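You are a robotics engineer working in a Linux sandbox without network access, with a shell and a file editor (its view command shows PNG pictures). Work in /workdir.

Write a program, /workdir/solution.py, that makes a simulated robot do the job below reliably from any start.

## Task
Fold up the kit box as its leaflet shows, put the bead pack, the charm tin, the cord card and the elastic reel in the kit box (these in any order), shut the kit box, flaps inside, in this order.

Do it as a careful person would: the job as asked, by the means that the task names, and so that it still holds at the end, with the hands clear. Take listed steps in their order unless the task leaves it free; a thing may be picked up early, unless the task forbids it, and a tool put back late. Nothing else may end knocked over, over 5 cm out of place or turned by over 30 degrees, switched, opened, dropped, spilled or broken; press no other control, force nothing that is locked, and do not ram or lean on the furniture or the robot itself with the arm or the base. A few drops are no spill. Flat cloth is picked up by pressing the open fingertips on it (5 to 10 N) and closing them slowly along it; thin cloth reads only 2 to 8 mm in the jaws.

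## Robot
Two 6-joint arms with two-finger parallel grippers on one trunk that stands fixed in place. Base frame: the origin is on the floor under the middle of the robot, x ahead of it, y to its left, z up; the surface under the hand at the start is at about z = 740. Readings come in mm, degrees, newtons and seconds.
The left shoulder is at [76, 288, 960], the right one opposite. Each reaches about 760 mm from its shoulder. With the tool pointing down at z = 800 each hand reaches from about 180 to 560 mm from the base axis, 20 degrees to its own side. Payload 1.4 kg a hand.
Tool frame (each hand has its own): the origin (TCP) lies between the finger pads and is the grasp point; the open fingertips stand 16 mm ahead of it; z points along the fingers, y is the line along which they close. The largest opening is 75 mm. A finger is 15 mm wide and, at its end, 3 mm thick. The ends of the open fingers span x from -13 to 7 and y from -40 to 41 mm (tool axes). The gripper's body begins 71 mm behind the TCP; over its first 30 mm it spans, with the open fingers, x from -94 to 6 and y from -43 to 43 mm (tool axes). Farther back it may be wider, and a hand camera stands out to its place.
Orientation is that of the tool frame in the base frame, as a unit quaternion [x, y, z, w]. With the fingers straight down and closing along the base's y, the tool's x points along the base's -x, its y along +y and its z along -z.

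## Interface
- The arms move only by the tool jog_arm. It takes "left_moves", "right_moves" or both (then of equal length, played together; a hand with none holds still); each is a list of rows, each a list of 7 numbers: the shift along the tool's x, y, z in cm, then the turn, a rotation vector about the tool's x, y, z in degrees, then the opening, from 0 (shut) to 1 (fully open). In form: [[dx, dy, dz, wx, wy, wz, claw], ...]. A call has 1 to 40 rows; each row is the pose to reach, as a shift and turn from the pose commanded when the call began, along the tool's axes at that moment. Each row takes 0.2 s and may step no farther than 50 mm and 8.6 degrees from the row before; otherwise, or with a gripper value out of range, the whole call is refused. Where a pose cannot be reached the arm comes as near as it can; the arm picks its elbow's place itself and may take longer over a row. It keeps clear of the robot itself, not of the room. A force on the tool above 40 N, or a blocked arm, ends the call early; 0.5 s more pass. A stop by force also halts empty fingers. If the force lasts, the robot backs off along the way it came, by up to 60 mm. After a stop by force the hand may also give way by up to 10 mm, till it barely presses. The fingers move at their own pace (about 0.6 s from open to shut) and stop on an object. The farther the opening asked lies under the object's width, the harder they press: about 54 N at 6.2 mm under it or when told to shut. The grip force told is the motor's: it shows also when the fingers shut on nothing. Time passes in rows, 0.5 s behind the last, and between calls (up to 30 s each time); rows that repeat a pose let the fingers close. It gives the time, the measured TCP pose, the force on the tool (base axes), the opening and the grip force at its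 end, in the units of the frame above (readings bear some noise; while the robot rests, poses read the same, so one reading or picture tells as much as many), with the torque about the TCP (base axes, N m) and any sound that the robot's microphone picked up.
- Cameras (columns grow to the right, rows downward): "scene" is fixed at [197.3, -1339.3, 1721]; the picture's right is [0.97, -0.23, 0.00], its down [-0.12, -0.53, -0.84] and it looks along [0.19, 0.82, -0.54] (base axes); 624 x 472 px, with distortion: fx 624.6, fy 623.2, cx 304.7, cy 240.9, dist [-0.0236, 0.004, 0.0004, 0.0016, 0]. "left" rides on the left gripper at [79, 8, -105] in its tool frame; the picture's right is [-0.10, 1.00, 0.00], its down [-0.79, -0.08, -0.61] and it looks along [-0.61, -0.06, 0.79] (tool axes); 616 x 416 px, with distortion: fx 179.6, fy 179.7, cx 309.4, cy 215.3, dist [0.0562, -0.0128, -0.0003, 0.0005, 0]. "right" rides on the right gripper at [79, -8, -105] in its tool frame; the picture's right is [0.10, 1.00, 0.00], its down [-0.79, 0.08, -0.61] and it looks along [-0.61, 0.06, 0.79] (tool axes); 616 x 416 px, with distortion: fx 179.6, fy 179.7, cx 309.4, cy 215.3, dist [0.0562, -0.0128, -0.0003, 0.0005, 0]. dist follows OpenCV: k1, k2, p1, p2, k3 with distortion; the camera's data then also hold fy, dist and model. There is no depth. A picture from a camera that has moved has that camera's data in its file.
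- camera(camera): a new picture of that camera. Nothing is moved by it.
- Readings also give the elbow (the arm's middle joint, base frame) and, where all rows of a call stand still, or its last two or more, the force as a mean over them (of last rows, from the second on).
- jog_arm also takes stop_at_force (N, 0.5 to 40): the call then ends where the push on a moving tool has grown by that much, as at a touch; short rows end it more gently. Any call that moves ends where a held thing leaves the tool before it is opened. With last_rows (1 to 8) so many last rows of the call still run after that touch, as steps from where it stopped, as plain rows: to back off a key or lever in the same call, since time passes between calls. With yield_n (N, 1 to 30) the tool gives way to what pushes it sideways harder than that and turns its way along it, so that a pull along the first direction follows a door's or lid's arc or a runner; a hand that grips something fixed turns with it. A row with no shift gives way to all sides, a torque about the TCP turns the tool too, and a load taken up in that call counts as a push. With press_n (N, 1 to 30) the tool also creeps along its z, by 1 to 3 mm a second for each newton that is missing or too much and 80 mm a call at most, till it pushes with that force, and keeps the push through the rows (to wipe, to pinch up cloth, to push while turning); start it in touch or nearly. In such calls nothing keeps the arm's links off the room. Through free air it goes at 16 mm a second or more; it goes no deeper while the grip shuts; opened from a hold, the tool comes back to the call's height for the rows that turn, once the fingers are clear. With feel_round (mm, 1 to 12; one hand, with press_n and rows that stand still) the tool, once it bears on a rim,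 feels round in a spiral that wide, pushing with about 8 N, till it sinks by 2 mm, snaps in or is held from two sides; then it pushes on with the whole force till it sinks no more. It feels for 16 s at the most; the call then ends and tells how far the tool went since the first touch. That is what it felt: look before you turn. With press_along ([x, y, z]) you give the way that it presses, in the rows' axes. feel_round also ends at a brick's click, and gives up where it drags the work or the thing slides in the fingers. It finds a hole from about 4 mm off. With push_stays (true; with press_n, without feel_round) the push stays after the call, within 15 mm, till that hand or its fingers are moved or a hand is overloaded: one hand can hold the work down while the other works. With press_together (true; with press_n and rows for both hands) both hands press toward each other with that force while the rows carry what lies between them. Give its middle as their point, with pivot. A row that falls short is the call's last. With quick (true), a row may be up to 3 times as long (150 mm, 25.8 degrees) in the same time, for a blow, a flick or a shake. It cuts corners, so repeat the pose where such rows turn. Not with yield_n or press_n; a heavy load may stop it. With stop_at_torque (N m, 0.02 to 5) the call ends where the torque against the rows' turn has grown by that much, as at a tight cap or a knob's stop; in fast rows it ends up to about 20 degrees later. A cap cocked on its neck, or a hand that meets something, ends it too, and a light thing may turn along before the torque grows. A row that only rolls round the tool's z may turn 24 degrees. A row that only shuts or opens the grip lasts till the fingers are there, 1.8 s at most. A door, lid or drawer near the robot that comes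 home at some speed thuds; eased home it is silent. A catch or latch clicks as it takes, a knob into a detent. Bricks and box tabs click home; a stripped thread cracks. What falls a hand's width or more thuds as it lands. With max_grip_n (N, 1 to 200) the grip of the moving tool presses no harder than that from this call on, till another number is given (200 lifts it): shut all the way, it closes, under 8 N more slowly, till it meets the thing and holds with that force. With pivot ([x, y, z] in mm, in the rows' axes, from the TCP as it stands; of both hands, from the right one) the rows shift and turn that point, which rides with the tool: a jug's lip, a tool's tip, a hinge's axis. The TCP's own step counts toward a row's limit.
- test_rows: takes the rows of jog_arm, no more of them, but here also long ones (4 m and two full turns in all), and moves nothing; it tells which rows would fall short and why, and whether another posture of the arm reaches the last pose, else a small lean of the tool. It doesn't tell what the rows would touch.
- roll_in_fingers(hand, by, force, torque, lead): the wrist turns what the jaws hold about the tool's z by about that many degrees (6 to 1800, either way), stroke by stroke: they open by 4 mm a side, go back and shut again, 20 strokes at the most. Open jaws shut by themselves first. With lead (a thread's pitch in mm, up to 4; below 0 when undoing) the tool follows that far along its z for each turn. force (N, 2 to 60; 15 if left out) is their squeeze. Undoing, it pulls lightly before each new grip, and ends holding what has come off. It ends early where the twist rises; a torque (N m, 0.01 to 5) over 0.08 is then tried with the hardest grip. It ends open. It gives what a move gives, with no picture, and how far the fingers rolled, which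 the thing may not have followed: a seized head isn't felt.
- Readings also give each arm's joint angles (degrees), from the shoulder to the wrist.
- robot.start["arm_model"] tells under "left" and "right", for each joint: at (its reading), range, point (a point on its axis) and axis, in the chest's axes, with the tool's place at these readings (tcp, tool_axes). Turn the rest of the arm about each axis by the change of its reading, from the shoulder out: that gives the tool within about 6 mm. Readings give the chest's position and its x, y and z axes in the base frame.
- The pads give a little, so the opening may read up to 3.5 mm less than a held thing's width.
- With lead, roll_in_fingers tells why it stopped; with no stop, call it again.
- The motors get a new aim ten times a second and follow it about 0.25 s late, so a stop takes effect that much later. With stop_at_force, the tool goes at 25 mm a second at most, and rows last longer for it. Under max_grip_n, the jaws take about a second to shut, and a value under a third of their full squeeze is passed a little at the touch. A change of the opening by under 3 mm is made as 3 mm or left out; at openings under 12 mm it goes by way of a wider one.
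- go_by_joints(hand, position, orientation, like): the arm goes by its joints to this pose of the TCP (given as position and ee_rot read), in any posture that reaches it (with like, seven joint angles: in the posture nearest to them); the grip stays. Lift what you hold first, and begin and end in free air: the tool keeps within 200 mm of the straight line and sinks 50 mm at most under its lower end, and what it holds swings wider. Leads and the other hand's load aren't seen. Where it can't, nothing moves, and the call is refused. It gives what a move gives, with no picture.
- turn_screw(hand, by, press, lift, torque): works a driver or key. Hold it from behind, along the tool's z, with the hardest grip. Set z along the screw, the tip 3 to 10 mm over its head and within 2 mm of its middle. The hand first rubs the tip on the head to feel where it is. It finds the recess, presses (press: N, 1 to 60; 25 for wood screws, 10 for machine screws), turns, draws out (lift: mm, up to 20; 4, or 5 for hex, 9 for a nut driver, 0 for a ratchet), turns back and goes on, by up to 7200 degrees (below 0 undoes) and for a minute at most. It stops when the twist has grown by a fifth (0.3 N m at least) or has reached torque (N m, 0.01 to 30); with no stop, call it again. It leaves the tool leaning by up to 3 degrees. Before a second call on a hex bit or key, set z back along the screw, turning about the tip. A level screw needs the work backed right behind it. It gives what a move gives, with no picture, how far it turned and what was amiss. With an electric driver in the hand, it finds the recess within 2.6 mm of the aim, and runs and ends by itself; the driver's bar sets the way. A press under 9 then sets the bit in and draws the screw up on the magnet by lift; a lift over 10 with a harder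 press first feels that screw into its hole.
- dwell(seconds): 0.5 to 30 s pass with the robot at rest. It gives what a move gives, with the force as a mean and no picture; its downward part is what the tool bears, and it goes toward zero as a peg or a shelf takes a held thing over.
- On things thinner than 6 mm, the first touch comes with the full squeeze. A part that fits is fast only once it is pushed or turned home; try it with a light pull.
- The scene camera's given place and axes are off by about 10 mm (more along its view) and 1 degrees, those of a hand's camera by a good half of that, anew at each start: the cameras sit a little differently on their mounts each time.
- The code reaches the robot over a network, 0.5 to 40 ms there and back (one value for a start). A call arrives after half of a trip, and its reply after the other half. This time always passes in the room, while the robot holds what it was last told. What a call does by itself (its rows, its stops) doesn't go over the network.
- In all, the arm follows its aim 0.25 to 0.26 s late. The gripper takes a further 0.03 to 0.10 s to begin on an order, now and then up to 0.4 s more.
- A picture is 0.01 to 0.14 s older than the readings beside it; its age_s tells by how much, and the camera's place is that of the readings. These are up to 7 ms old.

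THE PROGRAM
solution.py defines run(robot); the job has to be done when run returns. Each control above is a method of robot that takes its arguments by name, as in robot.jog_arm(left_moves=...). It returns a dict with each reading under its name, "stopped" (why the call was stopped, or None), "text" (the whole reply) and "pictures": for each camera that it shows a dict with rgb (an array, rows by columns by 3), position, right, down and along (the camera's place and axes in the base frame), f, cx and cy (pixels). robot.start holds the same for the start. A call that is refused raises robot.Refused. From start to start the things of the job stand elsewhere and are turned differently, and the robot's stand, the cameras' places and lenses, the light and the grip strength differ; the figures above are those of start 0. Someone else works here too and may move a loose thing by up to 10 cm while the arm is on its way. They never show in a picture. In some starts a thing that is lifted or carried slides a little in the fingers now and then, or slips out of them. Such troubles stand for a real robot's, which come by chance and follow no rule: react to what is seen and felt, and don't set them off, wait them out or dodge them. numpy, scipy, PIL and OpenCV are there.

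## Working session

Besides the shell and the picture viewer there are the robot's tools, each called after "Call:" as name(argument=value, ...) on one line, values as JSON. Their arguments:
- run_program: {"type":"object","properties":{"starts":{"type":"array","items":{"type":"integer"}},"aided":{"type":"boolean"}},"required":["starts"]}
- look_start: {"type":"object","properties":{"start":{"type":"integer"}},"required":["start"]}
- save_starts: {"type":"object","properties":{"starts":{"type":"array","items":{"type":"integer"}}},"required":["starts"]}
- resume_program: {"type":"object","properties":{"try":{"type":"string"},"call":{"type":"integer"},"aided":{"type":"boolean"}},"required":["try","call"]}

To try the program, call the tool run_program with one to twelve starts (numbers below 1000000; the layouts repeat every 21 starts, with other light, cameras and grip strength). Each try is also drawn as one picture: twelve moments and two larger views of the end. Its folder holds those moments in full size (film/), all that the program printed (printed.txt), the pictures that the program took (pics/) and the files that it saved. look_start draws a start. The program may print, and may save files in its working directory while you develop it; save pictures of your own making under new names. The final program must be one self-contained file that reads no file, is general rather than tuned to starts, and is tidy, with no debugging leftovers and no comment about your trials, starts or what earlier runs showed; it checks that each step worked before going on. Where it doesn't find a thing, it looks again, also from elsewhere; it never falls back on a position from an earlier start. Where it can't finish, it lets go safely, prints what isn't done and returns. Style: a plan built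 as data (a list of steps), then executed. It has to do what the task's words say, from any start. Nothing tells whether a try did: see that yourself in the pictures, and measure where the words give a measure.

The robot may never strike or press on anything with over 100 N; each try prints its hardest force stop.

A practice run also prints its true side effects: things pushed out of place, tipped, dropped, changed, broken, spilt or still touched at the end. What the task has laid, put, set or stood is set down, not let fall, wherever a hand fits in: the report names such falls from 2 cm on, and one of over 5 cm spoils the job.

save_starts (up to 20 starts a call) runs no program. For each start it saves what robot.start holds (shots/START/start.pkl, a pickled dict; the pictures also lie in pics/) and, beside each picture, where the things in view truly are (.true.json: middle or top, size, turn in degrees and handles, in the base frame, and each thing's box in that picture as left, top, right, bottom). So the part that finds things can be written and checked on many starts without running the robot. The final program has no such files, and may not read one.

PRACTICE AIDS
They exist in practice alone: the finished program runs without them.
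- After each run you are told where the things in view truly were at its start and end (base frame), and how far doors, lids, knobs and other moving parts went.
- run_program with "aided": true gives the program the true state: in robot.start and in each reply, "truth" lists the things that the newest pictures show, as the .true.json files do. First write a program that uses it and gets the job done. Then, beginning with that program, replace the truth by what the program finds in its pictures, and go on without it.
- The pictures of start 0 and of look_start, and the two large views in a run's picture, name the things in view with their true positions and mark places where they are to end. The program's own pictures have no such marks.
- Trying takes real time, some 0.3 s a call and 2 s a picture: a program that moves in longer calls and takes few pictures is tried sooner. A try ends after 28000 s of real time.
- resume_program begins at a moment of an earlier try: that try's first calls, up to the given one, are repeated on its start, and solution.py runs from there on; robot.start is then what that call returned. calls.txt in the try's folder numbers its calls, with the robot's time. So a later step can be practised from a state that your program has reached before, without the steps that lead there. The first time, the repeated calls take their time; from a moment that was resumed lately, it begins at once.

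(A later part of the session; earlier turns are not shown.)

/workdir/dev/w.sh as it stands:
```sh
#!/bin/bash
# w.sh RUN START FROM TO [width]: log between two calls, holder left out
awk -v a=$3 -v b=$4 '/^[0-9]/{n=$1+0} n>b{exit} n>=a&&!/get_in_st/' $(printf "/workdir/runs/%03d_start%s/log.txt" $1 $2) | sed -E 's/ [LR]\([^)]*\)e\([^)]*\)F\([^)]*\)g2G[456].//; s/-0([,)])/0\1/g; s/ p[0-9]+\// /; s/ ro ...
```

```bash
cd /workdir && bash dev/w.sh 82 170 128 152 200; echo; bash dev/w.sh 82 183 208 234 200; echo; bash dev/w.sh 82 177 180 220 200
```

```text
128 p1809 L(-77,22,27)e(-3,-3,-3)F(-1,-1,0) R(36,-4,8)e(1,-4,6)F(0,0,-10) LS=79 lbe=156
129 p1809 L(-93,16,27)e(-3,0,-3)F(-1,0,0) R(36,-4,8)e(1,-4,6)F(0,0,-10) LS=72 lbe=169
130 p1810 L(-58,65,25)e(1,-4,0) R(36,-4,8)e(1,-4,6)F(0,0,-10) lbe=95
131 review/rise L(-58,62,98)e(0,-2,-3) R(37,-4,100)e(1,0,0) lbe=88 box(2,-2,0;-0;t0)
   look@133 ok n2 fit28,32 place(389,94,-88) off(3,0,0;0.9)
   scanned LS=70(72) lbe=88(88)
== 3 fold in the left front ear @133 192s real 631s
   team@133 [('l', ['left', 40, 10]), ('r', [[35, 0], 0, 32, 10, -1])] margin 6
134 approach/rise L(-58,63,105)e(0,-1,-1) R(40,-3,105)e(1,-1,-1)
135 approach/travel L(-102,-97,106)e(1,0,1)g42 R(35,-1,104)e(0,-1,-1)
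   look@137 ok n2 fit72,79 place(389,95,-88) off(1,0,0;0.1)
138 hold R(35,-2,9)e(0,-2,-2)
139 hold R(35,-2,5)e(0,-2,4)F(0,0,-2)
140 hold R(35,-2,6)e(0,-2,4)F(0,0,-6)
141 hold R(35,-1,6)e(0,-1,5)F(0,0,-10)
142 p1828 L(-103,-97,24)e(0,0,-3)g42 R(35,-1,6)e(0,-1,5)F(0,0,-10)
143 p1829 L(-96,-102,23)e(-3,-5,-4)g22 R(35,-1,6)e(0,-1,5)F(0,0,-10) lfe=4 LS=77
144 p1830 L(-80,-94,25)e(3,-2,-2)g6 R(34,0,6)e(-1,0,5)F(0,0,-10) lfe=30 LS=84
145 p1831 L(-89,-27,24)e(5,-2,-3)g6 R(26,1,13)e(-9,1,12)F(0,0,-10) lfe=162 LS=82 box(-4,-1,0;1;t0) !! stopped in row 29 (right hand): the force on the tool passed its limit at 40 N (the readings are f
148 p1831 L(-92,-26,24)e(2,0,-3)g6G1 R(33,2,6)e(-2,2,4)F(0,0,-8) box(-4,-1,-1;1;t0)
149 p1832 L(-64,-63,27)e(0,-1,0)g12 R(32,2,6)e(-3,2,4)F(0,0,-8) lfe=91 LS=80 box(-4,-1,-1;1;t0)
150 review/rise L(-64,-64,108)e(-1,0,1)g12 R(31,1,104)e(-2,-1,-3) box(-2,-4,0;2;t0)
   look@152 ok n2 fit41,46 place(385,97,-87) off(0,0,0;0.4)
   scanned LS=82(80) lfe=94(91)
== 4 fold in the right back ear @152 223s real 730s
   team@152 [('r', ['right', 50, 0]), ('l', [[-35, 0], 180, 32, 10, 1])] margin 11

208 f R(12,-82,74)e(3,1,3)F(0,2,0)g45 LS=90 fw=85 rfe=88
209 f R(12,-72,74)e(3,3,4)F(0,3,-1)g45 lfe=90 fw=91 iw=7 rfe=92
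210 f R(12,-63,70)e(2,3,4)F(0,3,-2)g48 lfe=94 wt=17 iw=13 rfe=93 box(-2,0,-1;1;t0)
211 f R(12,-57,67)e(2,3,6)F(0,2,-3)g48 lfe=100 wt=28 rfe=96 box(-2,0,-1;1;t0)
212 f R(12,-51,61)e(2,5,3)F(0,2,-5)g51 wt=40 rfe=98 box(-3,0,-1;1;t0)
213 f R(12,-47,55)e(2,4,3)F(0,1,-6)g47 wt=46 iw=22 RS=80 box(-3,0,-1;1;t0)
214 f R(11,-44,42)e(2,3,-4)F(0,0,-7)g44G1 lfe=90 wt=68 RS=85 box(-2,-1,-1;1;t0)
215 f R(10,-51,30)e(1,-5,-6)F(0,-2,-5)g42G1 fw=86 wt=94 RS=89 rfe=89 box(-3,-1,-1;0;t0)
216 f R(10,-55,25)e(2,-6,0)F(0,-5,-5)g36G2 wt=97 iw=37 box(-3,-1,-1;0;t0)
217 f R(9,-61,19)e(1,-8,1)F(0,-6,-3)g27G1 fw=88 iw=58 box(-3,-2,-1;-1;t0)
218 draw_in/squeeze R(9,-50,4)e(-1,3,-1)F(0,0,-4)g32G2 iw=50 box(-2,-2,-1;-0;t0)
219 draw_in/squeeze R(11,-62,4)e(1,-1,-2)g9G41 wt=70 iw=110 box(-2,-1,0;1;t0)
220 draw_in R(10,-58,4)e(0,3,-2)g17G2 wt=74 iw=96 box(-2,-1,-1;1;t0)
221 draw_in/grip_ligh R(10,-59,10)e(0,2,-9)g17G2 LS=92 box(-2,-1,3;1;t2)
222 draw_in/grip_ligh R(11,-60,12)e(1,1,-7)g13G5 wt=72 iw=102 box(-2,-1,3;1;t2)
223 draw_in/grip_ligh R(10,-58,11)e(0,3,-8)g18G2 iw=97 box(-2,-1,2;1;t1)
224 draw_in/grip_ligh R(10,-60,11)e(0,1,-8)g13G7 iw=102 box(-2,-1,2;1;t1)
225 draw_in/grip_ligh R(10,-58,11)e(0,3,-8)g17G2 iw=97 box(-2,-1,1;1;t1)
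226 draw_in/grip_ligh R(9,-62,10)e(-1,-1,-9)g9G7 iw=109 box(-2,-1,0;1;t0) !! stopped in row 5 (left hand): the force on the tool passed its limit at 40 N (the readings are from after the stop); the co
229 draw_in/grip_ligh L(-97,29,16)e(-2,2,-3)F(0,2,-10)g3G9 R(9,-61,12)e(-1,0,-7)g9G6 box(-2,-1,1;1;t1)
230 draw_in L(-97,29,16)e(-2,2,-3)F(0,2,-10)g3G9 R(10,-60,6)e(0,1,2)F(0,0,-17)g9G7 LS=90 wt=80 iw=100 box(-2,-1,-1;-0;t0)
231 draw_in L(-97,29,16)e(-2,2,-3)F(0,2,-10)g3G9 R(10,-60,6)e(0,1,2)F(0,0,-12)g9G51 box(-2,-1,-1;-0;t0) !! heard: click, click
232 draw_in L(-97,29,16)e(-2,3,-3)F(0,2,-10)g3G9 R(10,-62,3)e(0,-2,-3)g9G51 box(-2,-1,0;-0;t0)
233 draw_in L(-97,29,16)e(-2,3,-3)F(0,2,-10)g3G9 R(11,-62,5)e(0,-2,-1)g29 box(-2,-1,-1;-0;t0)
234 draw_in L(-97,29,16)e(-2,3,-3)F(0,2,-10)g3G9 R(12,-63,83)e(2,-2,-2)g29 box(-2,-1,-1;-0;t0)

181 approach/rise R(57,75,101)e(0,-1,-2)
182 approach/travel L(-36,-1,103)e(-1,-1,1) R(104,-98,103)e(1,-1,0)g42
   look@184 ok n2 fit106,137 place(435,17,-89) off(0,2,0;0.8)
185 hold L(-37,-1,11)e(-2,-1,0)
186 hold L(-38,-4,2)e(-3,-4,1)F(0,0,-2)
187 hold L(-39,-3,3)e(-4,-3,1)F(0,0,-6)
188 hold L(-38,-3,3)e(-3,-3,2)F(0,0,-10)
189 p1828 L(-38,-3,3)e(-3,-3,2)F(0,0,-10) R(104,-99,27)e(0,-2,0)g42
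190 p1829 L(-38,-3,3)e(-3,-3,2)F(0,0,-10) R(98,-104,25)e(4,-8,-2)g22 rfe=-10
191 p1830 L(-38,-3,3)e(-3,-3,2)F(0,0,-10) R(82,-94,26)e(0,-2,-1)g6
192 p1831 L(-38,-3,3)e(-3,-3,2)F(0,0,-10) R(94,-27,23)e(0,-2,-4)g6
193 p1832 L(-38,-3,3)e(-3,-3,2)F(0,0,-10) R(65,-65,27)e(1,-3,0)g12 RS=75
194 review/rise L(-39,-1,105)e(-1,2,0) R(65,-67,105)e(-1,-2,0)g12
   look@196 ok n2 fit110,141 place(434,18,-88) off(0,-1,0;-0.5)
   scanned RS=70(75) rfe=-8(-10)
   FAILED it stands at -8 degrees
197 let_go L(-38,1,105)e(-1,1,0) R(65,-68,105)e(-1,-2,0)g51
200 review/rise R(66,-70,106)e(1,-2,0)g51
   look@202 ok n2 fit102,127 place(434,19,-88) off(1,0,0;0.0)
   scanned RS=70(75) rfe=-8(-10)
   team@202 [('r', ['right', 40, 10]), ('l', [[-35, 0], 180, 32, 10, 1])] margin 9
203 approach/travel L(-37,0,104)e(-2,0,-2) R(108,-97,105)e(0,-1,0)g41
   look@205 ok n2 fit114,139 place(434,19,-88) off(0,0,0;0.3)
206 hold L(-37,-2,11)e(-2,-2,0)
207 hold L(-38,-4,2)e(-3,-4,1)F(0,0,-2)
208 hold L(-38,-4,2)e(-3,-4,1)F(0,0,-6)
209 hold L(-38,-3,3)e(-3,-3,1)F(0,0,-10)
210 p1828 L(-38,-3,3)e(-3,-3,1)F(0,0,-10) R(108,-97,26)e(0,-1,-1)g41
211 p1829 L(-38,-3,3)e(-3,-3,1)F(0,0,-10) R(103,-104,25)e(4,-7,-2)g22 rfe=-5 RS=77
212 p1830 L(-35,-2,7)e(0,-2,6)F(0,0,-10) R(88,-107,27)e(2,-12,0)g6G2 rfe=14 RS=86 !! stopped in row 4 (right hand): the held thing left the tool; the commanded pose is now the measured one
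215 p1830 L(-37,-3,3)e(-2,-3,1)F(0,0,-10) R(88,-105,26)e(1,-11,-1)g6G2
216 p1831 L(-36,-4,3)e(-1,-4,1)F(0,0,-10) R(90,-17,24)e(-3,9,-3)g6G4 rfe=165 RS=80 box(1,-2,-1;-2;t0)
217 p1832 L(-36,-4,3)e(-1,-4,1)F(0,0,-10) R(65,-64,26)e(1,-2,-1)g12 rfe=86 box(1,-2,-1;-2;t0)
218 review/rise L(-37,-4,106)e(-1,1,-1) R(65,-65,106)e(0,-1,-1)g12 box(-1,-4,0;-2;t0)
   look@220 ok n2 fit143,174 place(430,19,-90) off(-1,-1,0;-0.7)
   scanned RS=78(80) rfe=88(86)
== 6 raise and lock the front wall @220 324s real 1075s
   slide 430,19,-90 -> 475,60,-7 of 490,64,0 [('left', 270, -15, -15)]
```

```bash
cd /workdir && sed -n '1,315p' src/i_steps.py
```

```text
# ---------------------------------------------------------------- the steps

class Step:
    """One step of the job.

    `result` holds the angles at which it leaves creases and `ranges` the angles to try when looking how they stand.
    `find_teams` lists the ways for the hands to do it; `perform` does it in one of them and checks the effect.
    """
    title, result, ranges, known_teams = "", {}, {}, None

    def card(self, done=False, without=(), also=None):
        """Points on the card as it stands before or after this step, with some creases bent otherwise."""
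        angles = {name: angle for step in PLAN[:PLAN.index(self) + done] for name, angle in step.result.items()}
        return card_points({**angles, **(also or {})}, without)

    def teams(self, job):
        self.known_teams = self.known_teams or self.find_teams()
        return self.known_teams

    def take_stock(self, job):
        """See how things stand after a failure; gives whether the step is done after all."""
        job.review(self.ranges)
        return False


class FoldUp(Step):
    """Bend a flat panel so far that it springs back to where it belongs.

    One finger presses the card onto the table, the other grips the panel's edge, and a roll of the hand takes the
    edge up.  Each such stroke leaves the panel steeper, till the jaws can shut and so fold it over.
    """
    LEVEL, ROLL, PRESS, DEEPEST = -2.3, 27.0, 21.0, 42.0

    def __init__(self, name, bend, rest, short, alongs):
        self.name, self.bend, self.rest, self.short, self.alongs = name, bend, rest, short, alongs
        self.title, self.result, self.width = f"fold up the {name}", {name: rest}, PANELS[name].width
        self.ranges = {name: np.arange(0, rest + 25, 3)}
        self.push = -self.PRESS * Z - 3 * PANELS[name].outward

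    def find_teams(self):
        first, last = self.inside(0), self.inside(90)
        keys = [(first, self.LEVEL, OPENING), (first, self.ROLL, OPENING), (last, self.ROLL, 10)]
        return [(part,) for hand in HANDS for part in clear_of(self.card(without=[self.name]), parts(
            hand, partial(astride, self.name), keys, self.alongs, (14, 22, 7), (1, -1), gap=OPENING, push=self.push))]

    def inside(self, angle, spare=5.0):
        """How far inside the crease the inner finger stands, so that the outer one clears a panel at this angle."""
        return min(OPENING - spare - self.width * cos(angle), self.DEEPEST)

    def opening(self, inside, roll, angle):
        """The opening at which the outer finger touches the panel: at its edge first, later on its face."""
        if angle < 90 + roll:
            return inside * cos(roll) + self.width * cos(angle - roll)
        return (inside * sin(angle) + HALF_CARD * (1 + cos(angle))) / sin(angle - roll)

    def stroke(self, arms, part, begin, inside):
        """Take the panel on from an angle; gives the angle to which it was to be bent."""
        hand, flat = part.hand, begin < 10
        at, push, start = partial(part.stroke, inside), {hand: self.push}, self.LEVEL * flat

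        def lifted(roll):
            slope = sin(begin - start) + inside * (sin(roll) - sin(start)) / self.width
            return roll + np.degrees(np.arcsin(min(slope, 0.95)))

        def grip(roll, squeeze, **options):
            gap = self.opening(inside, roll, lifted(roll))
            told = max(gap - 12, self.opening(inside, roll, roll + 78), last)
            arms.go({hand: at(roll, gap)}, push, {hand: told}, degrees=2, max_grip_n=squeeze, **options)

        closing = lifted(self.ROLL) > self.ROLL + 55
        end = self.bend if closing else lifted(self.ROLL)
        last = self.opening(inside, self.ROLL, end) - (1 if closing else 7)
        arms.go({hand: shift(z=8) @ at(start, OPENING)})
        arms.go({hand: shift(z=-1) @ at(start, OPENING)}, {hand: -1.5 * Z}, mm=4, hold=1)
        arms.go({hand: at(start, OPENING)}, {hand: -self.PRESS * Z})
        before = np.inf
        while arms.gap(hand) < before - 1.5:
            before = arms.gap(hand)
            grip(start, 13, hold=2)
        grip(13, 13 if flat else 12)
        grip(self.ROLL, 13 if flat else 8)
        if closing:
            arms.go({hand: at(self.ROLL, last)}, push, {hand: last}, mm=2.5, hold=2, gradually=True, max_grip_n=13)
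            arms.wait(12 if end > 140 else 0.5)
        arms.go({hand: at(self.ROLL, arms.gap(hand))}, {hand: -8 * Z})
        arms.go({hand: at(self.ROLL, OPENING)}, {hand: -4 * Z}, {hand: OPENING}, mm=12, gradually=True, max_grip_n=200)
        return end

    def perform(self, job, part):
        arms, tracker, above = job.arms, job.tracker, part.stroke(self.inside(0), 0, OPENING)
        job.approach({part.hand: above}, gap={part.hand: OPENING})
        spare = 5.0
        while spare < 10:
            begin = tracker.angles[self.name]
            end = self.stroke(arms, part, begin, self.inside(begin, spare))
            arms.go({part.hand: [shift(z=35) @ arms.aim(part.hand), shift(z=85) @ above]}, hold=1)
            job.measure({self.name: np.arange(max(begin - 9, 0), max(0.6 * end, begin) + 12, 3)}, mm=8)
            if tracker.angles[self.name] > self.rest - self.short:
                return
            spare += 2.5 * (tracker.angles[self.name] < begin + 4)
        raise Failed(f"it stands at {tracker.angles[self.name]:.0f} degrees")


class FoldEar(Step):
    """Swing an ear in past its place, so that it springs back to lie along the wall."""

    def __init__(self, hand, end):
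        self.hand, self.name, self.side = hand, f"{hand} {end} ear", f"{hand} side"
        self.title, self.result = f"fold in the {self.name}", {self.name: 88}
        self.ranges = {self.side: np.arange(58, 97, 4), self.name: np.arange(-8, 121, 6)}

    def with_holders(self, workers):
        spots = [(-SIGN[self.hand] * x, 0) for x in (35, 15)]
        return pairs(clear_of(self.card(without=[self.name]), workers, -3),
                     clear_of(self.card(done=True), holders(OTHER[self.hand], spots, OUTWARD[OTHER[self.hand]])))

    def check(self, job):
        job.tracker.expect_angles(self.result)
        angles = job.review(self.ranges)
        if angles[self.name] < 74:
            raise Failed(f"it stands at {angles[self.name]:.0f} degrees")


class FoldBackEar(FoldEar):
    def __init__(self, hand):
        super().__init__(hand, "back")

    def find_teams(self):
        keys = [(-45, 45), (25,), (90,), (165,)]
        return self.with_holders(parts(self.hand, partial(at_back_ear, self.hand), keys, (50, 25, 75), (0, 18)))

    def perform(self, job, worker, holder):
        arms, hand, stroke = job.arms, self.hand, worker.stroke
        job.approach({hand: stroke(-45, 45), holder.hand: holder.stroke()})
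        job.hold(holder, 10)
        arms.go({hand: stroke(-45, 45)})
        for begin, end in ((-20, 25), (25, 80), (80, 140), (140, 165)):
            push = 1.2 * np.array([-SIGN[hand] * cos(end), -sin(end), 0])
            arms.go({hand: [stroke(angle) for angle in np.linspace(begin, end, 6)[1:]]}, push={hand: push}, mm=10)
        arms.go({hand: [stroke(angle) for angle in (140, 115, 90, 70)]}, mm=15)
        self.check(job)


class FoldFrontEar(FoldEar):
    def __init__(self, hand):
        super().__init__(hand, "front")

    def find_teams(self):
        keys = [(-5,), (90,), (170,)]
        workers = parts(self.hand, partial(on_front_ear, self.hand), keys, (10, 25, 40), (10, 24), gap=6)
        return self.with_holders(workers)

    def perform(self, job, worker, holder):
        arms, hand, stroke = job.arms, self.hand, worker.stroke
        begin = job.tracker.angles[self.name] - 5
        job.approach({hand: stroke(begin), holder.hand: holder.stroke()}, gap={hand: 42})
        job.hold(holder, 10)
        arms.go({hand: stroke(begin)})
        arms.go({hand: stroke(begin + 15)}, gap={hand: 22})
        arms.go({hand: stroke(begin + 35)}, gap={hand: 6}, hold=3)
        arms.go({hand: [stroke(angle) for angle in np.linspace(begin + 45, 170, 14)]}, mm=10, degrees=8, hold=2)
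        arms.go({hand: [stroke(angle) for angle in (160, 140, 120, 100, 88)]}, gap={hand: 12}, degrees=8)
        self.check(job)


class LockFront(Step):
    """Raise the front wall, roll the inner wall over the ears and press its tabs into their slots."""
    title, result = "raise and lock the front wall", {"front wall": 90, "wall top": 81, "inner wall": 98}
    ranges = {"front wall": np.arange(0, 91, 6), "wall top": (0, 28, 54, 80), "inner wall": np.arange(0, 99, 14)}
    TILT = about(np.array([0.0, 260.0, 0.0]), X, -5.5)

    def find_teams(self):
        keys, teams = [(-8,), (12,), (90,), (150,), (200,), (250,)], []
        for hand, s in SIGN.items():
            workers = parts(hand, at_front, keys, (-s, s), s * np.array([10, -15, 35, -35]), (25, 12, 38))
            grips = parts(OTHER[hand], on_side, [()], (OTHER[hand], hand), (90, 270), (15, 28), (42, 30), push=-9 * Z)
            teams += pairs(workers, grips, 25)
        return teams

    def get_under(self, arms, worker, holder):
        """Tip the front off the table and slide the other hand's fingers under it."""
        wedge, grip = worker.stroke(12), holder.stroke()
        wedge = shift(z=8 - tip_of(wedge)[2]) @ wedge
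        arms.go({holder.hand: self.TILT @ grip, worker.hand: shift(y=-32, z=40) @ wedge})
        arms.go({worker.hand: shift(y=-28) @ wedge})
        arms.go({worker.hand: wedge}, mm=8)
        pushes = {holder.hand: (0, -2, -2), worker.hand: (0, 2, 2)}
        arms.go({holder.hand: grip, worker.hand: wedge}, pushes, mm=5, hold=2)

    @staticmethod
    def upright(worker, y, z):
        side, along, pitch = worker.stroke.args
        return reach((along, y, z), turn(Y, side * pitch) @ attitude(270, 0, 0, side))

    @staticmethod
    def take_up(job, worker, wall, curl):
        """Raise a front that is curled already with the outer finger, and bring the inner one down on it."""
        arms, hand, at = job.arms, worker.hand, partial(round_front, *worker.stroke.args)
        stages = np.linspace(min(90 + curl, 200), 220, 6)
        path = [at(stages[0], angle, OPENING)[0] for angle in np.linspace(wall, 90, 5)]
        first = shift(y=-10, z=-2) @ path[0]
        arms.go({hand: shift(z=30) @ first @ shift(z=-60)}, gap={hand: OPENING})
        arms.go({hand: [first @ shift(z=-60), first]}, mm=15)
        job.braced(hand, path, 3 * Y, mm=6)
        job.steer({hand: path[-1]}, 2)
        for stage in stages:
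            T, gap = at(stage)
            push = np.array([0, np.interp(stage, [170, 220], [4, 0]), -np.interp(stage, stages[[0, 2]], [0, 5])])
            job.braced(hand, T, push, gap={hand: gap}, mm=4, hold=1, gradually=True)
        return stages[-1]

    def roll(self, job, worker, begin, between):
        """Push the front up and over.  Where the inner wall lands on an ear, shutting the jaws levers it past."""
        hand, stroke = worker.hand, worker.stroke
        for _ in range(3):
            contact = partial(front_contact, stroke.args[1])
            stage = job.follow(hand, stroke, contact, front_force, begin, 250, front_gap, between)
            if stage > 235:
                return
            if stage < 165:
                break
            begin = 185
            job.braced(hand, self.upright(worker, -57, 36), -5 * Z, gap={hand: 17}, mm=4, hold=3)
            job.braced(hand, stroke(begin), np.zeros(3), gap={hand: front_gap(begin)}, mm=5, hold=1, gradually=True)
        raise Failed("the inner wall does not go over")

    def squeeze(self, arms, worker):
        """Shut the jaws on the walls low down, where the tabs do not jam on the floor."""
        hand, at = worker.hand, partial(self.upright, worker)
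        for force in (4, 8, 12):
            arms.go({hand: at(-53, 5)}, {hand: -force * Z}, {hand: 32}, mm=4, hold=2, max_grip_n=200)
            arms.go({hand: at(-61, 6)}, gap={hand: 0}, mm=2.5, hold=3, gradually=True)
            if arms.gap(hand) < 12:
                return
        raise Failed("the inner wall jams on the floor")

    def grip_lightly(self, arms, worker):
        """Take the walls between the fingers high up, so lightly that the fingers can slide down them."""
        hand, T = worker.hand, self.upright(worker, -61, 19)
        for most in (7.5, 10, 7.5, 9):
            arms.go({hand: T}, gap={hand: 17}, mm=6, hold=1)
            arms.go({hand: T}, gap={hand: 0}, hold=7, max_grip_n=most)
            if arms.gap(hand) < 11 and arms.reply[f"{hand}_grasp_force"] < 17:
                return

    def draw_in(self, arms, worker):
        """Slide down the squeezed walls, which draws the tabs into their slots."""
        hand, at = worker.hand, partial(self.upright, worker)
        for _ in range(3):
            self.squeeze(arms, worker)
            if not self.locked(arms):
                arms.go({hand: at(-61, 6)}, gap={hand: 17}, hold=1)
                self.grip_lightly(arms, worker)
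                arms.go({hand: at(-61, 4)}, {hand: -17 * Z}, mm=3, hold=3)
                arms.go({hand: at(-61, 4)}, {hand: -12 * Z}, hold=2, max_grip_n=200)
            arms.go({hand: arms.pose(hand)}, hold=1)
            if self.locked(arms):
                break
        arms.go({hand: arms.aim(hand)}, gap={hand: 30}, hold=3)
        arms.go({hand: at(-61, 85)})

    def press_home(self, job, worker):
        """Press on the wall's top till the tabs click."""
        arms, hand, at = job.arms, worker.hand, partial(self.upright, worker)
        arms.go({hand: at(-61, 85)}, gap={hand: 0}, hold=3)
        for y in (-60, -57, -63):
            arms.go({hand: at(y, 58)})
            job.steer({hand: at(y, 51)}, 2)
            level = arms.push(hand) * (1, 1, 0)
            for force in (2, 6, 12, 17):
                arms.go({hand: at(y, 46)}, {hand: level - force * Z}, hold=2)
                if self.locked(arms):
                    return
                if arms.tip(hand)[2] < 35:
                    break
            arms.rise(hand, height=62)

    @staticmethod
    def locked(arms):
        return arms.heard.count("click") > 1

    def perform(self, job, worker, holder):
        arms, angles, grip = job.arms, job.tracker.angles, holder.stroke()
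        wall, curl = angles["front wall"], angles["wall top"] + angles["inner wall"]

        def keep_up():
            """The box goes with the hand that pinches it."""
            held = arms.frame @ arms.pose(holder.hand) @ inverse(grip)
            yaw = bearing(*held[:2, 0])
            corner = apply(held, tip_of(grip)) - turn(Z, yaw) @ tip_of(grip)
            job.tracker.expect_place((*corner[:2], yaw))
            arms.frame = on_table(job.tracker.place)

        if not self.locked(arms):
            job.approach({holder.hand: grip, worker.hand: worker.stroke(-8)}, gap={holder.hand: 48})
            job.pinch(holder)
            if curl < 35:
                self.get_under(arms, worker, holder)
            arms.go({holder.hand: grip}, {holder.hand: -12 * Z})
            keep_up()
            if wall + curl < 240:
                self.roll(job, worker, 12 if curl < 35 else self.take_up(job, worker, wall, curl), keep_up)
            else:
                arms.go({worker.hand: [self.upright(worker, -54, z) for z in (80, 30)]}, gap={worker.hand: 42}, mm=15)
            self.draw_in(arms, worker)
            if not self.locked(arms):
                self.press_home(job, worker)
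            job.ease(*HANDS)
            arms.go({holder.hand: arms.aim(holder.hand)}, gap={holder.hand: 24}, hold=2)
        if not self.locked(arms):
            raise Failed("the tabs did not click")
        job.tracker.expect_angles({**self.result, **{f"{h} {n}": 90 for h in HANDS for n in ("side", "front ear")}})
        job.review({})
```

```bash
cd /workdir && cat src/d_motion.py
```

```text
# ---------------------------------------------------------------- moving the soft arms

FRICTION = np.array([0.22, 0.8, 0.55, 0.45, 0.5, 0.35])     # how far each joint trails its command
STIFFNESS = np.array([80.0, 80.0, 80.0, 10.0, 10.0, 10.0])  # N m per radian
FLEX = np.array([0.14, 0.11, 0.11, 0.02, 0.03, 0.03])       # the links give so much more, unseen by the readings
MOST_LEAD = (105.0, 13.3)                                   # mm, degrees; farther off its command, an arm is blocked
JAW_STEP = 3.5                                              # the least by which the opening can be changed
USABLE = np.maximum(LIMITS + (1, -1), [[-180]] * 2 + [[FOREARM_BEND + 18]] + [[-180]] * 3).T
PARKS = grid((0, -20, -40, -60), [8], [101], [62], [90], [0])   # joint angles ever farther out of the other arm's way


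def give(hand, q, push):
    """How far the motors give under the push of the tip, and how far that moves the tip and turns the tool."""
    R, origin, centres, axes = arm_chain(hand, q)
    levers = np.cross(axes, (origin + R @ APEX)[..., None, :] - centres)
    radians = (levers @ push[..., None])[..., 0] / 1000 / STIFFNESS
    moved, turned = ((radians[..., None] * rates).sum(-2) for rates in (levers, axes))
    return np.degrees(radians), moved, np.degrees(turned)


def strain(hand, q, push):
    """A push as a share of the most that the arm can exert."""
    return np.maximum(*(norm(lead) / most for lead, most in zip(give(hand, q, push)[1:], MOST_LEAD)))


@dataclass
class Arm:
    sent: np.ndarray        # the pose that the robot was last told
    target: np.ndarray      # the joint readings that are wanted
    gap: float
    sliding: np.ndarray = field(default_factory=lambda: np.zeros(6))    # which way each joint last went
    push: np.ndarray = field(default_factory=lambda: np.zeros(3))       # the force that the tip exerts
    lead: np.ndarray = field(default_factory=lambda: np.zeros(6))       # how far the motors give under it
    most: float = np.inf    # the push that has proved bearable in this posture
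    overloads: int = 0


class Arms:
    """Moves both tools to true poses, given in a working frame, and lets their tips push."""

    def __init__(self, robot, tracker):
        self.robot, self.tracker, self.reply = robot, tracker, robot.start
        self.frame, self.heard = np.eye(4), ""
        poses = {hand: read_tool(self.reply, hand) for hand in HANDS}
        self.arm = {hand: Arm(T, joints_for(hand, T), OPENING) for hand, T in poses.items()}

    def joints(self, hand):
        """The joint readings, less what the links give under the load."""
        arm, read = self.arm[hand], joints_for(hand, read_tool(self.reply, hand))
        return read - FLEX * (arm.target + (1 + FLEX) * arm.lead - read)

    def gap(self, hand):
        return self.reply[f"{hand}_finger_gap"]

    def laden(self, hand):
        """Whether the fingers are told to shut and something thicker than card keeps them open."""
        return self.arm[hand].gap == 0 and self.gap(hand) > 20

    def pose(self, hand):
        return inverse(self.frame) @ self.tracker.tool(hand, self.joints(hand))

    def aim(self, hand):
        return inverse(self.frame) @ self.tracker.tool(hand, self.arm[hand].target)

    def tip(self, hand):
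        return tip_of(self.pose(hand))

    def push(self, hand):
        return self.frame[:3, :3].T @ self.arm[hand].push

    def compliance(self, hand):
        """How far the tip moves per newton along each axis."""
        axes = self.frame[:3, :3]
        return give(hand, self.arm[hand].target, axes.T)[1] @ axes

    def joints_near(self, hand, poses):
        """The joint readings for poses in the base frame; where a joint is at its end, the attitude gives way."""
        def miss(q, T):
            got = self.tracker.tool(hand, q)
            return np.r_[tip_of(got) - tip_of(T), 0.4 * rotation_vector(T[:3, :3].T @ got[:3, :3])]

        exact = self.tracker.joints(hand, np.array(poses))
        route = np.clip(exact, *USABLE)
        for k in np.flatnonzero((route != exact).any(1)):
            fit = optimize.least_squares(miss, route[k], bounds=USABLE, args=(poses[k],), ftol=1e-3)
            if norm(fit.fun[:3]) > 6:
                raise Failed(f"the {hand} hand cannot reach")
            route[k] = fit.x
        return route

    def go(self, paths, push=None, gap=None, mm=30.0, degrees=6.0, hold=0, **options):
        """Take hands through poses together; hands that are not named keep their pose and push."""
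        paths = {h: list(path) if isinstance(path, list) else [path] for h, path in paths.items()}
        count = max(map(len, paths.values()))
        paths = {h: [self.aim(h)] + path + path[-1:] * (count - len(path)) for h, path in paths.items()}
        rows = {h: [] for h in paths}
        for k in range(count):
            n = max(steps_between(path[k], path[k + 1], mm, degrees) for path in paths.values())
            for h, path in paths.items():
                rows[h] += [self.frame @ blend(path[k], path[k + 1], (i + 1) / n) for i in range(n)]
        self.run({h: self.joints_near(h, poses) for h, poses in rows.items()}, push, gap, hold, **options)

    def run(self, routes, push=None, gap=None, hold=0, gradually=False, **options):
        """Follow rows of joint angles, leading each joint by its friction and by the load it is to bear."""
        commands = {}
        for hand, route in routes.items():
            arm, commands[hand] = self.arm[hand], []
            wanted = self.frame[:3, :3] @ (push or {}).get(hand, np.zeros(3))
            before, arm.gap = arm.gap, float(np.clip((gap or {}).get(hand, arm.gap), 0, OPENING))
            for i, q in enumerate(list(route) + [route[-1]] * hold):
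                arm.push = wanted if i or len(route) + hold == 1 else (arm.push + wanted) / 2
                arm.push = arm.push / max(strain(hand, q, arm.push), norm(arm.push) / arm.most, 1.0)
                lead = give(hand, q, arm.push)[0]
                arm.sliding = np.clip(arm.sliding + 4 * (q - arm.target) + (lead - arm.lead), -1, 1)
                arm.target, arm.lead = q, lead
                command = q + arm.sliding * FRICTION + (1 + FLEX) * lead
                command[2] = max(command[2], FOREARM_BEND + 4)
                to_go = gradually * max(1 - (i + 1) / len(route), 0) * (before - arm.gap)
                commands[hand].append((tool_at(hand, np.clip(command, *(LIMITS + (0.5, -0.5)).T)),
                                       arm.gap + JAW_STEP * int(to_go / JAW_STEP)))
        self.send([dict(zip(commands, row)) for row in zip(*commands.values())], options)

    def send(self, todo, options):
        """Jog through commanded poses and openings, in calls and steps of the size that the robot takes."""
        def jog(hand, T, gap):
            D = inverse(self.arm[hand].sent) @ T
            return [*map(float, D[:3, 3] / 10), *map(float, rotation_vector(D[:3, :3])), gap / OPENING]

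        while todo:
            rows, last = [], {h: self.arm[h].sent for h in todo[0]}
            for row in todo:
                n = max(steps_between(last[h], T, 48, 8.4) for h, (T, _) in row.items())
                rows += [{h: (blend(last[h], T, (i + 1) / n), gap) for h, (T, gap) in row.items()} for i in range(n)]
                last = {h: T for h, (T, _) in row.items()}
            batch, todo = rows[:40], rows[40:]
            moves = {f"{hand}_moves": [jog(hand, *row[hand]) for row in batch] for hand in last}
            try:
                self.reply = self.robot.jog_arm(**moves, **options)
            except self.robot.Refused as refusal:
                self.halt(refusal)
            text, stopped = self.reply["text"], self.reply["stopped"]
            self.heard += "".join(line for line in text.splitlines() if line.startswith("heard"))
            if stopped and "row" in stopped and ("left the tool" in stopped or self.overloaded(stopped)):
                done = int(stopped.split("row ")[1].split()[0])
                resting = {h: (arm.sent, arm.gap) for h, arm in self.arm.items()}
                todo = [{**resting, **row} for row in batch[min(done, len(batch) - 1):] + todo]
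                if hand := self.overloaded(stopped):
                    todo = self.push_less(hand, todo)
                self.get_in_step()
            elif stopped or "out of reach" in text:
                self.halt(stopped or "a pose was out of reach")
            else:
                for hand, (T, _) in batch[-1].items():
                    self.arm[hand].sent = T

    def overloaded(self, stopped):
        """The hand, if any, that was stopped by its own push on the card and may go on more gently."""
        return next((hand for hand, arm in self.arm.items() if f"({hand} hand)" in stopped and norm(arm.push) > 4
                     and arm.overloads < 2 and "left the tool" not in stopped and "other arm" not in stopped), None)

    def push_less(self, hand, rows):
        """Commanded rows with a fifth less of a hand's push."""
        arm = self.arm[hand]
        rows = [{**row, hand: (tool_at(hand, joints_for(hand, row[hand][0]) - 0.2 * arm.lead), row[hand][1])}
                for row in rows]
        arm.push, arm.lead = 0.8 * arm.push, 0.8 * arm.lead
        arm.most, arm.overloads = norm(arm.push), arm.overloads + 1
        return rows

    def halt(self, reason):
        self.get_in_step()
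        self.arm = {hand: Arm(arm.sent, joints_for(hand, arm.sent), arm.gap if self.laden(hand) else self.gap(hand))
                    for hand, arm in self.arm.items()}
        raise Failed(reason)

    def get_in_step(self):
        """After a stop the robot's command is known only roughly; a move by the joints sets it anew."""
        for hand in HANDS:
            self.arm[hand].sent = read_tool(self.reply, hand)
            try:
                self.reply = self.robot.go_by_joints(
                    hand=hand, position=list(self.reply[f"{hand}_position"]),
                    orientation=list(self.reply[f"{hand}_ee_rot"]), like=list(self.reply[f"{hand}_joint angles"]))
            except self.robot.Refused as refusal:
                print(f"the {hand} arm is out of step: {refusal}")

    def rise(self, *hands, height=110.0, gap=None):
        """Lift hands straight up from where they are till their tips are that high over the table."""
        paths = {}
        for hand in hands:
            T = self.pose(hand)
            lift = TABLE + height - apply(self.frame, tip_of(T))[2]
            if lift > 1:
                self.arm[hand].target = self.joints(hand)
                paths[hand] = shift(z=lift) @ T
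        if paths:
            self.go(paths, gap=gap)

    def swing(self, stops):
        """Poses through stops in joint angles, along which no tip sinks under its way's ends."""
        rows = {h: [] for h in stops}
        for k in range(len(next(iter(stops.values()))) - 1):
            n = max(int((abs(q[k + 1] - q[k]) / [5, 5, 6, 7, 7, 8]).max()) + 1 for q in stops.values())
            for hand, q in stops.items():
                low = min(tip_of(self.tracker.tool(hand, end))[2] for end in q[k:k + 2])
                for share in np.arange(1, n + 1) / n:
                    T = self.tracker.tool(hand, q[k] + share * (q[k + 1] - q[k]))
                    rows[hand].append(shift(z=max(0.0, low - tip_of(T)[2])) @ T)
        return rows

    def travel(self, goals, gap=None):
        """Swing raised hands to far poses (None parks one), round each other if need be."""
        ends = {h: self.joints_near(h, [self.frame @ T])[0] for h, T in goals.items() if T is not None}
        aside, ways = dict.fromkeys(HANDS, PARKS[0]), []
        for hand in goals.keys() - ends.keys():
            room = arms_apart(links(hand, PARKS), links(OTHER[hand], ends[OTHER[hand]]))
            ends[hand] = aside[hand] = PARKS[np.minimum(room, 90).argmax()]
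        for detour in ((), *[(h,) for h in goals], tuple(goals)):
            stops = {}
            for hand, end in ends.items():
                now = self.arm[hand].target
                via = [np.r_[aside[hand][:5], q[5]] for q in (now, end)] if hand in detour else [now, now]
                stops[hand] = [now, *via[:2 * bool(detour)], end]
            poses = self.swing(stops)
            routes = {hand: self.joints_near(hand, poses[hand]) for hand in poses}
            ways.append((self.clearance(routes), routes))
            if ways[-1][0] > 25:
                break
        for hand in goals:
            self.arm[hand].most, self.arm[hand].overloads = np.inf, 0
        self.run(max(ways, key=lambda way: way[0])[1], gap=gap, hold=1)

    def clearance(self, routes):
        """How near the arms come to each other along routes of joint angles."""
        left, right = np.broadcast_arrays(*(routes.get(hand, self.arm[hand].target) for hand in HANDS))
        hands = [hands_apart(self.tracker.tool("left", a), self.tracker.tool("right", b)) for a, b in zip(left, right)]
        return min(*hands, 10 + arms_apart(links("left", left), links("right", right)).min())

    def wait(self, seconds):
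        self.reply = self.robot.dwell(seconds=seconds)

    def picture(self, hand):
        lens = self.robot.camera(camera=hand)["pictures"][hand]
        flex = joints_for(hand, read_tool(self.reply, hand)) - self.joints(hand)
        return Picture(hand, lens, joints_for(hand, read_camera(lens) @ inverse(self.tracker.mounts[hand])) - flex,
                       self.gap(hand))
```

```bash
cd /workdir && cat src/*.py > solution.py && python3 dev/lint.py; python3 -c "import solution; print(len(solution.PLAN))" && grep -n "truth\|open(\|pickle" solution.py; cp -r src dev/bak/src083
```

```text
unused in teams job
undefined set()
blank-line oddities [] 2289 lines
16
```

Call:
run_program(starts=[189,190,191,192,193,194,195,196,197,198,199,200], aided=false)

```text
start 189: the program ran to its end; ended at 760 s after 519 calls; force stops 0; side effects: none; picture: runs/083_start189/film.png
truly, at the start (base frame, mm): kit box middle [427.0, 132.0, 741.0], turned -103.0 degrees; bead pack middle [616.0, -187.0, 754.0], turned 91.0 degrees; kit box inside top [428.0, 132.0, 743.0], turned -103.0 degrees; charm tin middle [546.0, -188.0, 754.0], turned 91.0 degrees; cord card middle [471.0, -190.0, 754.0], turned 91.0 degrees; elastic reel middle [396.0, -191.0, 754.0], turned 91.0 degrees; kit box right front ear middle [315.0, 37.0, 741.0], turned to -0.0 degrees (shut 90.0, open 0.0); kit box front wall middle [343.0, 151.0, 741.0], turned to -0.0 degrees (shut 90.0, open 0.0); kit box wall top middle [319.0, 157.0, 741.0], turned to -0.0 degrees (shut 90.0, open 0.0); kit box inner wall middle [295.0, 162.0, 741.0], turned to 0.0 degrees (shut 90.0, open 0.0); kit box right side middle [401.0, 17.0, 741.0], turned to 0.0 degrees (shut 90.0,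 open 0.0); kit box right back ear middle [484.0, -1.0, 741.0], turned to 0.0 degrees (shut 90.0, open 0.0); kit box back wall middle [510.0, 114.0, 741.0], turned to -0.0 degrees (shut 90.0, open 0.0); kit box left front ear middle [367.0, 267.0, 741.0], turned to -0.0 degrees (shut 90.0, open 0.0); beige goods board middle [506.0, -189.0, 743.0], turned 91.0 degrees; kit box left side middle [453.0, 248.0, 741.0], turned to 0.0 degrees (shut 90.0, open 0.0)
truly, at the end (base frame, mm): kit box inside top [501.0, -1.0, 743.0], turned -15.0 degrees; kit box lid middle [503.0, 4.0, 781.0], turned to 95.4 degrees (shut 90.0, open 0.0); kit box wall top middle [485.0, -61.0, 785.0], turned to 84.9 degrees (shut 90.0, open 0.0); kit box back wall middle [518.0, 60.0, 763.0], turned to 87.8 degrees (shut 90.0, open 0.0); kit box front wall middle [484.0, -64.0, 763.0], turned to 89.3 degrees (shut 90.0, open 0.0); kit box inner wall middle [486.0, -57.0, 764.0], turned to 94.2 degrees (shut 90.0, open 0.0); kit box lid flap middle [487.0, -53.0, 761.0], turned to 84.1 degrees (shut 90.0, open 0.0); kit box left back ear middle [447.0, 76.0, 763.0], turned to 89.4 degrees (shut 90.0, open 0.0); kit box left lid wing middle [414.0, 27.0, 765.0], turned to 93.2 degrees (shut 90.0, open 0.0); kit box left side middle [408.0, 23.0, 763.0], turned to 89.7 degrees (shut 90.0, open 0.0); kit box right side middle [594.0, -28.0, 763.0], turned to 89.7 degrees (shut 90.0, open 0.0); beige goods board middle [506.0, -189.0, 743.0], turned 91.0 degrees; box leaflet middle [889.0, -54.0, 873.0], turned -84.0 degrees
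truly, parts that move: kit box right front ear turns from 90 (shut) to 0 (open) degrees: -0 at the start, -6.9 to 166.6 on the way, 89.5 at the end; kit box front wall turns from 90 (shut) to 0 (open) degrees: -0 at the start, -0 to 90.8 on the way, 89.3 at the end; kit box wall top turns from 90 (shut) to 0 (open) degrees: -0 at the start, -0 to 97.4 on the way, 84.9 at the end; kit box inner wall turns from 90 (shut) to 0 (open) degrees: 0 at the start, 0 to 110.1 on the way, 94.2 at the end; kit box right side turns from 90 (shut) to 0 (open) degrees: 0 at the start, 0 to 137.7 on the way, 89.7 at the end; kit box right back ear turns from 90 (shut) to 0 (open) degrees: 0 at the start, -6.8 to 171.3 on the way, 90.2 at the end; kit box back wall turns from 90 (shut) to 0 (open) degrees: -0 at the start, -0.2 to 90.6 on the way, 87.8 at the end; kit box left front ear turns from 90 (shut) to 0 (open) degrees: -0 at the start, -13.5 to 164.8 on the way, 89.5 at the end

start 190: the program ran to its end; ended at 836 s after 573 calls; force stops 0; side effects: none; picture: runs/083_start190/film.png
truly, at the start (base frame, mm): kit box middle [422.0, 62.0, 741.0], turned -123.0 degrees; bead pack middle [338.0, -139.0, 754.0], turned -127.0 degrees; kit box inside top [423.0, 61.0, 743.0], turned -123.0 degrees; charm tin middle [393.0, -182.0, 754.0], turned -127.0 degrees; cord card middle [453.0, -227.0, 754.0], turned -127.0 degrees; elastic reel middle [512.0, -273.0, 754.0], turned -127.0 degrees; kit box wall top middle [329.0, 122.0, 741.0], turned to -0.0 degrees (shut 90.0, open 0.0); kit box front wall middle [350.0, 108.0, 741.0], turned to -0.0 degrees (shut 90.0, open 0.0); kit box inner wall middle [308.0, 135.0, 741.0], turned to 0.0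 degrees (shut 90.0, open 0.0); kit box right front ear middle [284.0, 10.0, 741.0], turned to -0.0 degrees (shut 90.0, open 0.0); beige goods board middle [425.0, -206.0, 743.0], turned -127.0 degrees; kit box right side middle [358.0, -37.0, 741.0], turned to 0.0 degrees (shut 90.0, open 0.0); kit box left front ear middle [412.0, 209.0, 741.0], turned to -0.0 degrees (shut 90.0, open 0.0); kit box left side middle [486.0, 161.0, 741.0], turned to 0.0 degrees (shut 90.0, open 0.0); kit box back wall middle [494.0, 16.0, 741.0], turned to -0.0 degrees (shut 90.0, open 0.0); kit box right back ear middle [430.0, -83.0, 741.0], turned to 0.0 degrees (shut 90.0, open 0.0)
truly, at the end (base frame, mm): kit box middle [443.0, 42.0, 741.0], turned -19.0 degrees; kit box inside top [443.0, 43.0, 743.0], turned -19.0 degrees; kit box wall top middle [423.0, -16.0, 785.0], turned to 87.6 degrees (shut 90.0, open 0.0); kit box lid middle [445.0, 48.0, 781.0], turned to 95.8 degrees (shut 90.0, open 0.0); kit box inner wall middle [424.0, -12.0, 764.0], turned to 91.5 degrees (shut 90.0, open 0.0); kit box front wall middle [422.0, -19.0, 763.0], turned to 89.3 degrees (shut 90.0, open 0.0); kit box lid flap middle [426.0, -8.0, 761.0], turned to 83.7 degrees (shut 90.0, open 0.0); kit box back wall middle [464.0, 103.0, 763.0], turned to 87.4 degrees (shut 90.0, open 0.0); kit box right side middle [534.0, 11.0, 763.0], turned to 89.8 degrees (shut 90.0, open 0.0); kit box left back ear middle [394.0, 123.0, 763.0], turned to 89.4 degrees (shut 90.0, open 0.0); kit box left lid wing middle [359.0, 76.0, 765.0], turned to 96.5 degrees (shut 90.0, open 0.0); kit box left side middle [352.0, 73.0, 763.0], turned to 90.5 degrees (shut 90.0, open 0.0); beige goods board middle [425.0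, -206.0, 743.0], turned -127.0 degrees; box leaflet middle [785.0, 105.0, 873.0], turned -84.0 degrees
truly, parts that move: kit box wall top turns from 90 (shut) to 0 (open) degrees: -0 at the start, -0 to 98.5 on the way, 87.6 at the end; kit box front wall turns from 90 (shut) to 0 (open) degrees: -0 at the start, -0 to 91.4 on the way, 89.3 at the end; kit box inner wall turns from 90 (shut) to 0 (open) degrees: 0 at the start, 0 to 110.1 on the way, 91.5 at the end; kit box right front ear turns from 90 (shut) to 0 (open) degrees: -0 at the start, -27.9 to 160.4 on the way, 89.5 at the end; kit box right side turns from 90 (shut) to 0 (open) degrees: 0 at the start, 0 to 146.4 on the way, 89.8 at the end; kit box left front ear turns from 90 (shut) to 0 (open) degrees: -0 at the start, -11.7 to 164.1 on the way, 89.6 at the end; kit box left side turns from 90 (shut) to 0 (open) degrees: 0 at the start, 0 to 139.9 on the way, 90.5 at the end; kit box back wall turns from 90 (shut) to 0 (open) degrees: -0 at the start, -0.3 to 90.6 on the way, 87.4 at the end
fold in the right front ear: it stands at 4 degrees
fold in the right front ear: it stands at -8 degrees

start 191: the program ran to its end; ended at 825 s after 551 calls; force stops 0; side effects: none; picture: runs/083_start191/film.png
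truly, at the start (base frame, mm): kit box middle [410.0, 123.0, 741.0], turned -111.0 degrees; bead pack middle [255.0, -155.0, 754.0], turned -80.0 degrees; kit box inside top [411.0, 122.0, 743.0], turned -111.0 degrees; charm tin middle [324.0, -143.0, 754.0], turned -80.0 degrees; cord card middle [398.0, -129.0, 754.0], turned -80.0 degrees; elastic reel middle [472.0, -116.0, 754.0], turned -80.0 degrees; kit box front wall middle [330.0, 154.0, 741.0], turned to -0.0 degrees (shut 90.0, open 0.0); kit box wall top middle [306.0, 163.0, 741.0], turned to -0.0 degrees (shut 90.0, open 0.0); kit box inner wall middle [284.0, 172.0, 741.0], turned to 0.0 degrees (shut 90.0, open 0.0); kit box left front ear middle [370.0, 265.0, 741.0], turned to -0.0 degrees (shut 90.0, open 0.0); kit box left side middle [452.0, 233.0, 741.0], turned to 0.0 degrees (shut 90.0, open 0.0); beige goods board middle [363.0, -136.0, 743.0], turned -80.0 degrees; kit box right front ear middle [285.0, 45.0, 741.0], turned to -0.0 degrees (shut 90.0, open 0.0); kit box back wall middle [490.0, 92.0, 741.0], turned to -0.0 degrees (shut 90.0, open 0.0); kit box right side middle [367.0, 13.0, 741.0], turned to 0.0 degrees (shut 90.0, open 0.0); kit box left back ear middle [531.0, 202.0, 741.0], turned to 0.0 degrees (shut 90.0, open 0.0)
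truly, at the end (base frame, mm): kit box middle [358.0, 153.0, 741.0], turned -21.0 degrees; kit box inside top [359.0, 154.0, 743.0], turned -21.0 degrees; kit box wall top middle [337.0, 96.0, 785.0], turned to 82.4 degrees (shut 90.0, open 0.0); kit box lid middle [361.0, 159.0, 781.0], turned to 95.1 degrees (shut 90.0, open 0.0); kit box front wall middle [336.0, 93.0, 763.0], turned to 89.4 degrees (shut 90.0, open 0.0); kit box inner wall middle [338.0, 99.0, 764.0], turned to 96.6 degrees (shut 90.0, open 0.0); kit box lid flap middle [340.0, 103.0, 761.0], turned to 84.6 degrees (shut 90.0, open 0.0); kit box back wall middle [381.0, 213.0, 763.0], turned to 87.8 degrees (shut 90.0, open 0.0); kit box left front ear middle [272.0, 120.0, 763.0], turned to 89.5 degrees (shut 90.0, open 0.0); kit box left lid wing middle [276.0, 189.0, 766.0], turned to 96.5 degrees (shut 90.0, open 0.0); kit box left back ear middle [312.0, 235.0, 763.0], turned to 89.4 degrees (shut 90.0, open 0.0); kit box left side middle [268.0, 187.0, 763.0], turned to 89.6 degrees (shut 90.0, open 0.0); kit box right side middle [449.0, 119.0, 763.0], turned to 89.6 degrees (shut 90.0, open 0.0); beige goods board middle [363.0, -136.0, 743.0], turned -80.0 degrees
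truly, parts that move: kit box front wall turns from 90 (shut) to 0 (open) degrees: -0 at the start, -0 to 90.7 on the way, 89.4 at the end; kit box wall top turns from 90 (shut) to 0 (open) degrees: -0 at the start, -0 to 97.6 on the way, 82.4 at the end; kit box inner wall turns from 90 (shut) to 0 (open) degrees: 0 at the start, 0 to 108 on the way, 96.6 at the end; kit box left front ear turns from 90 (shut) to 0 (open) degrees: -0 at the start, -27.9 to 162.4 on the way, 89.5 at the end; kit box left side turns from 90 (shut) to 0 (open) degrees: 0 at the start, 0 to 146.3 on the way, 89.6 at the end; kit box right front ear turns from 90 (shut) to 0 (open) degrees: -0 at the start, -19.8 to 165.8 on the way, 89.5 at the end; kit box back wall turns from 90 (shut) to 0 (open) degrees: -0 at the start, -0.2 to 90.6 on the way, 87.8 at the end; kit box right side turns from 90 (shut) to 0 (open) degrees: 0 at the start, 0 to 143 on the way, 89.6 at the end

start 192: the program ran to its end; ended at 805 s after 531 calls; force stops 0; side effects: none; picture: runs/083_start192/film.png
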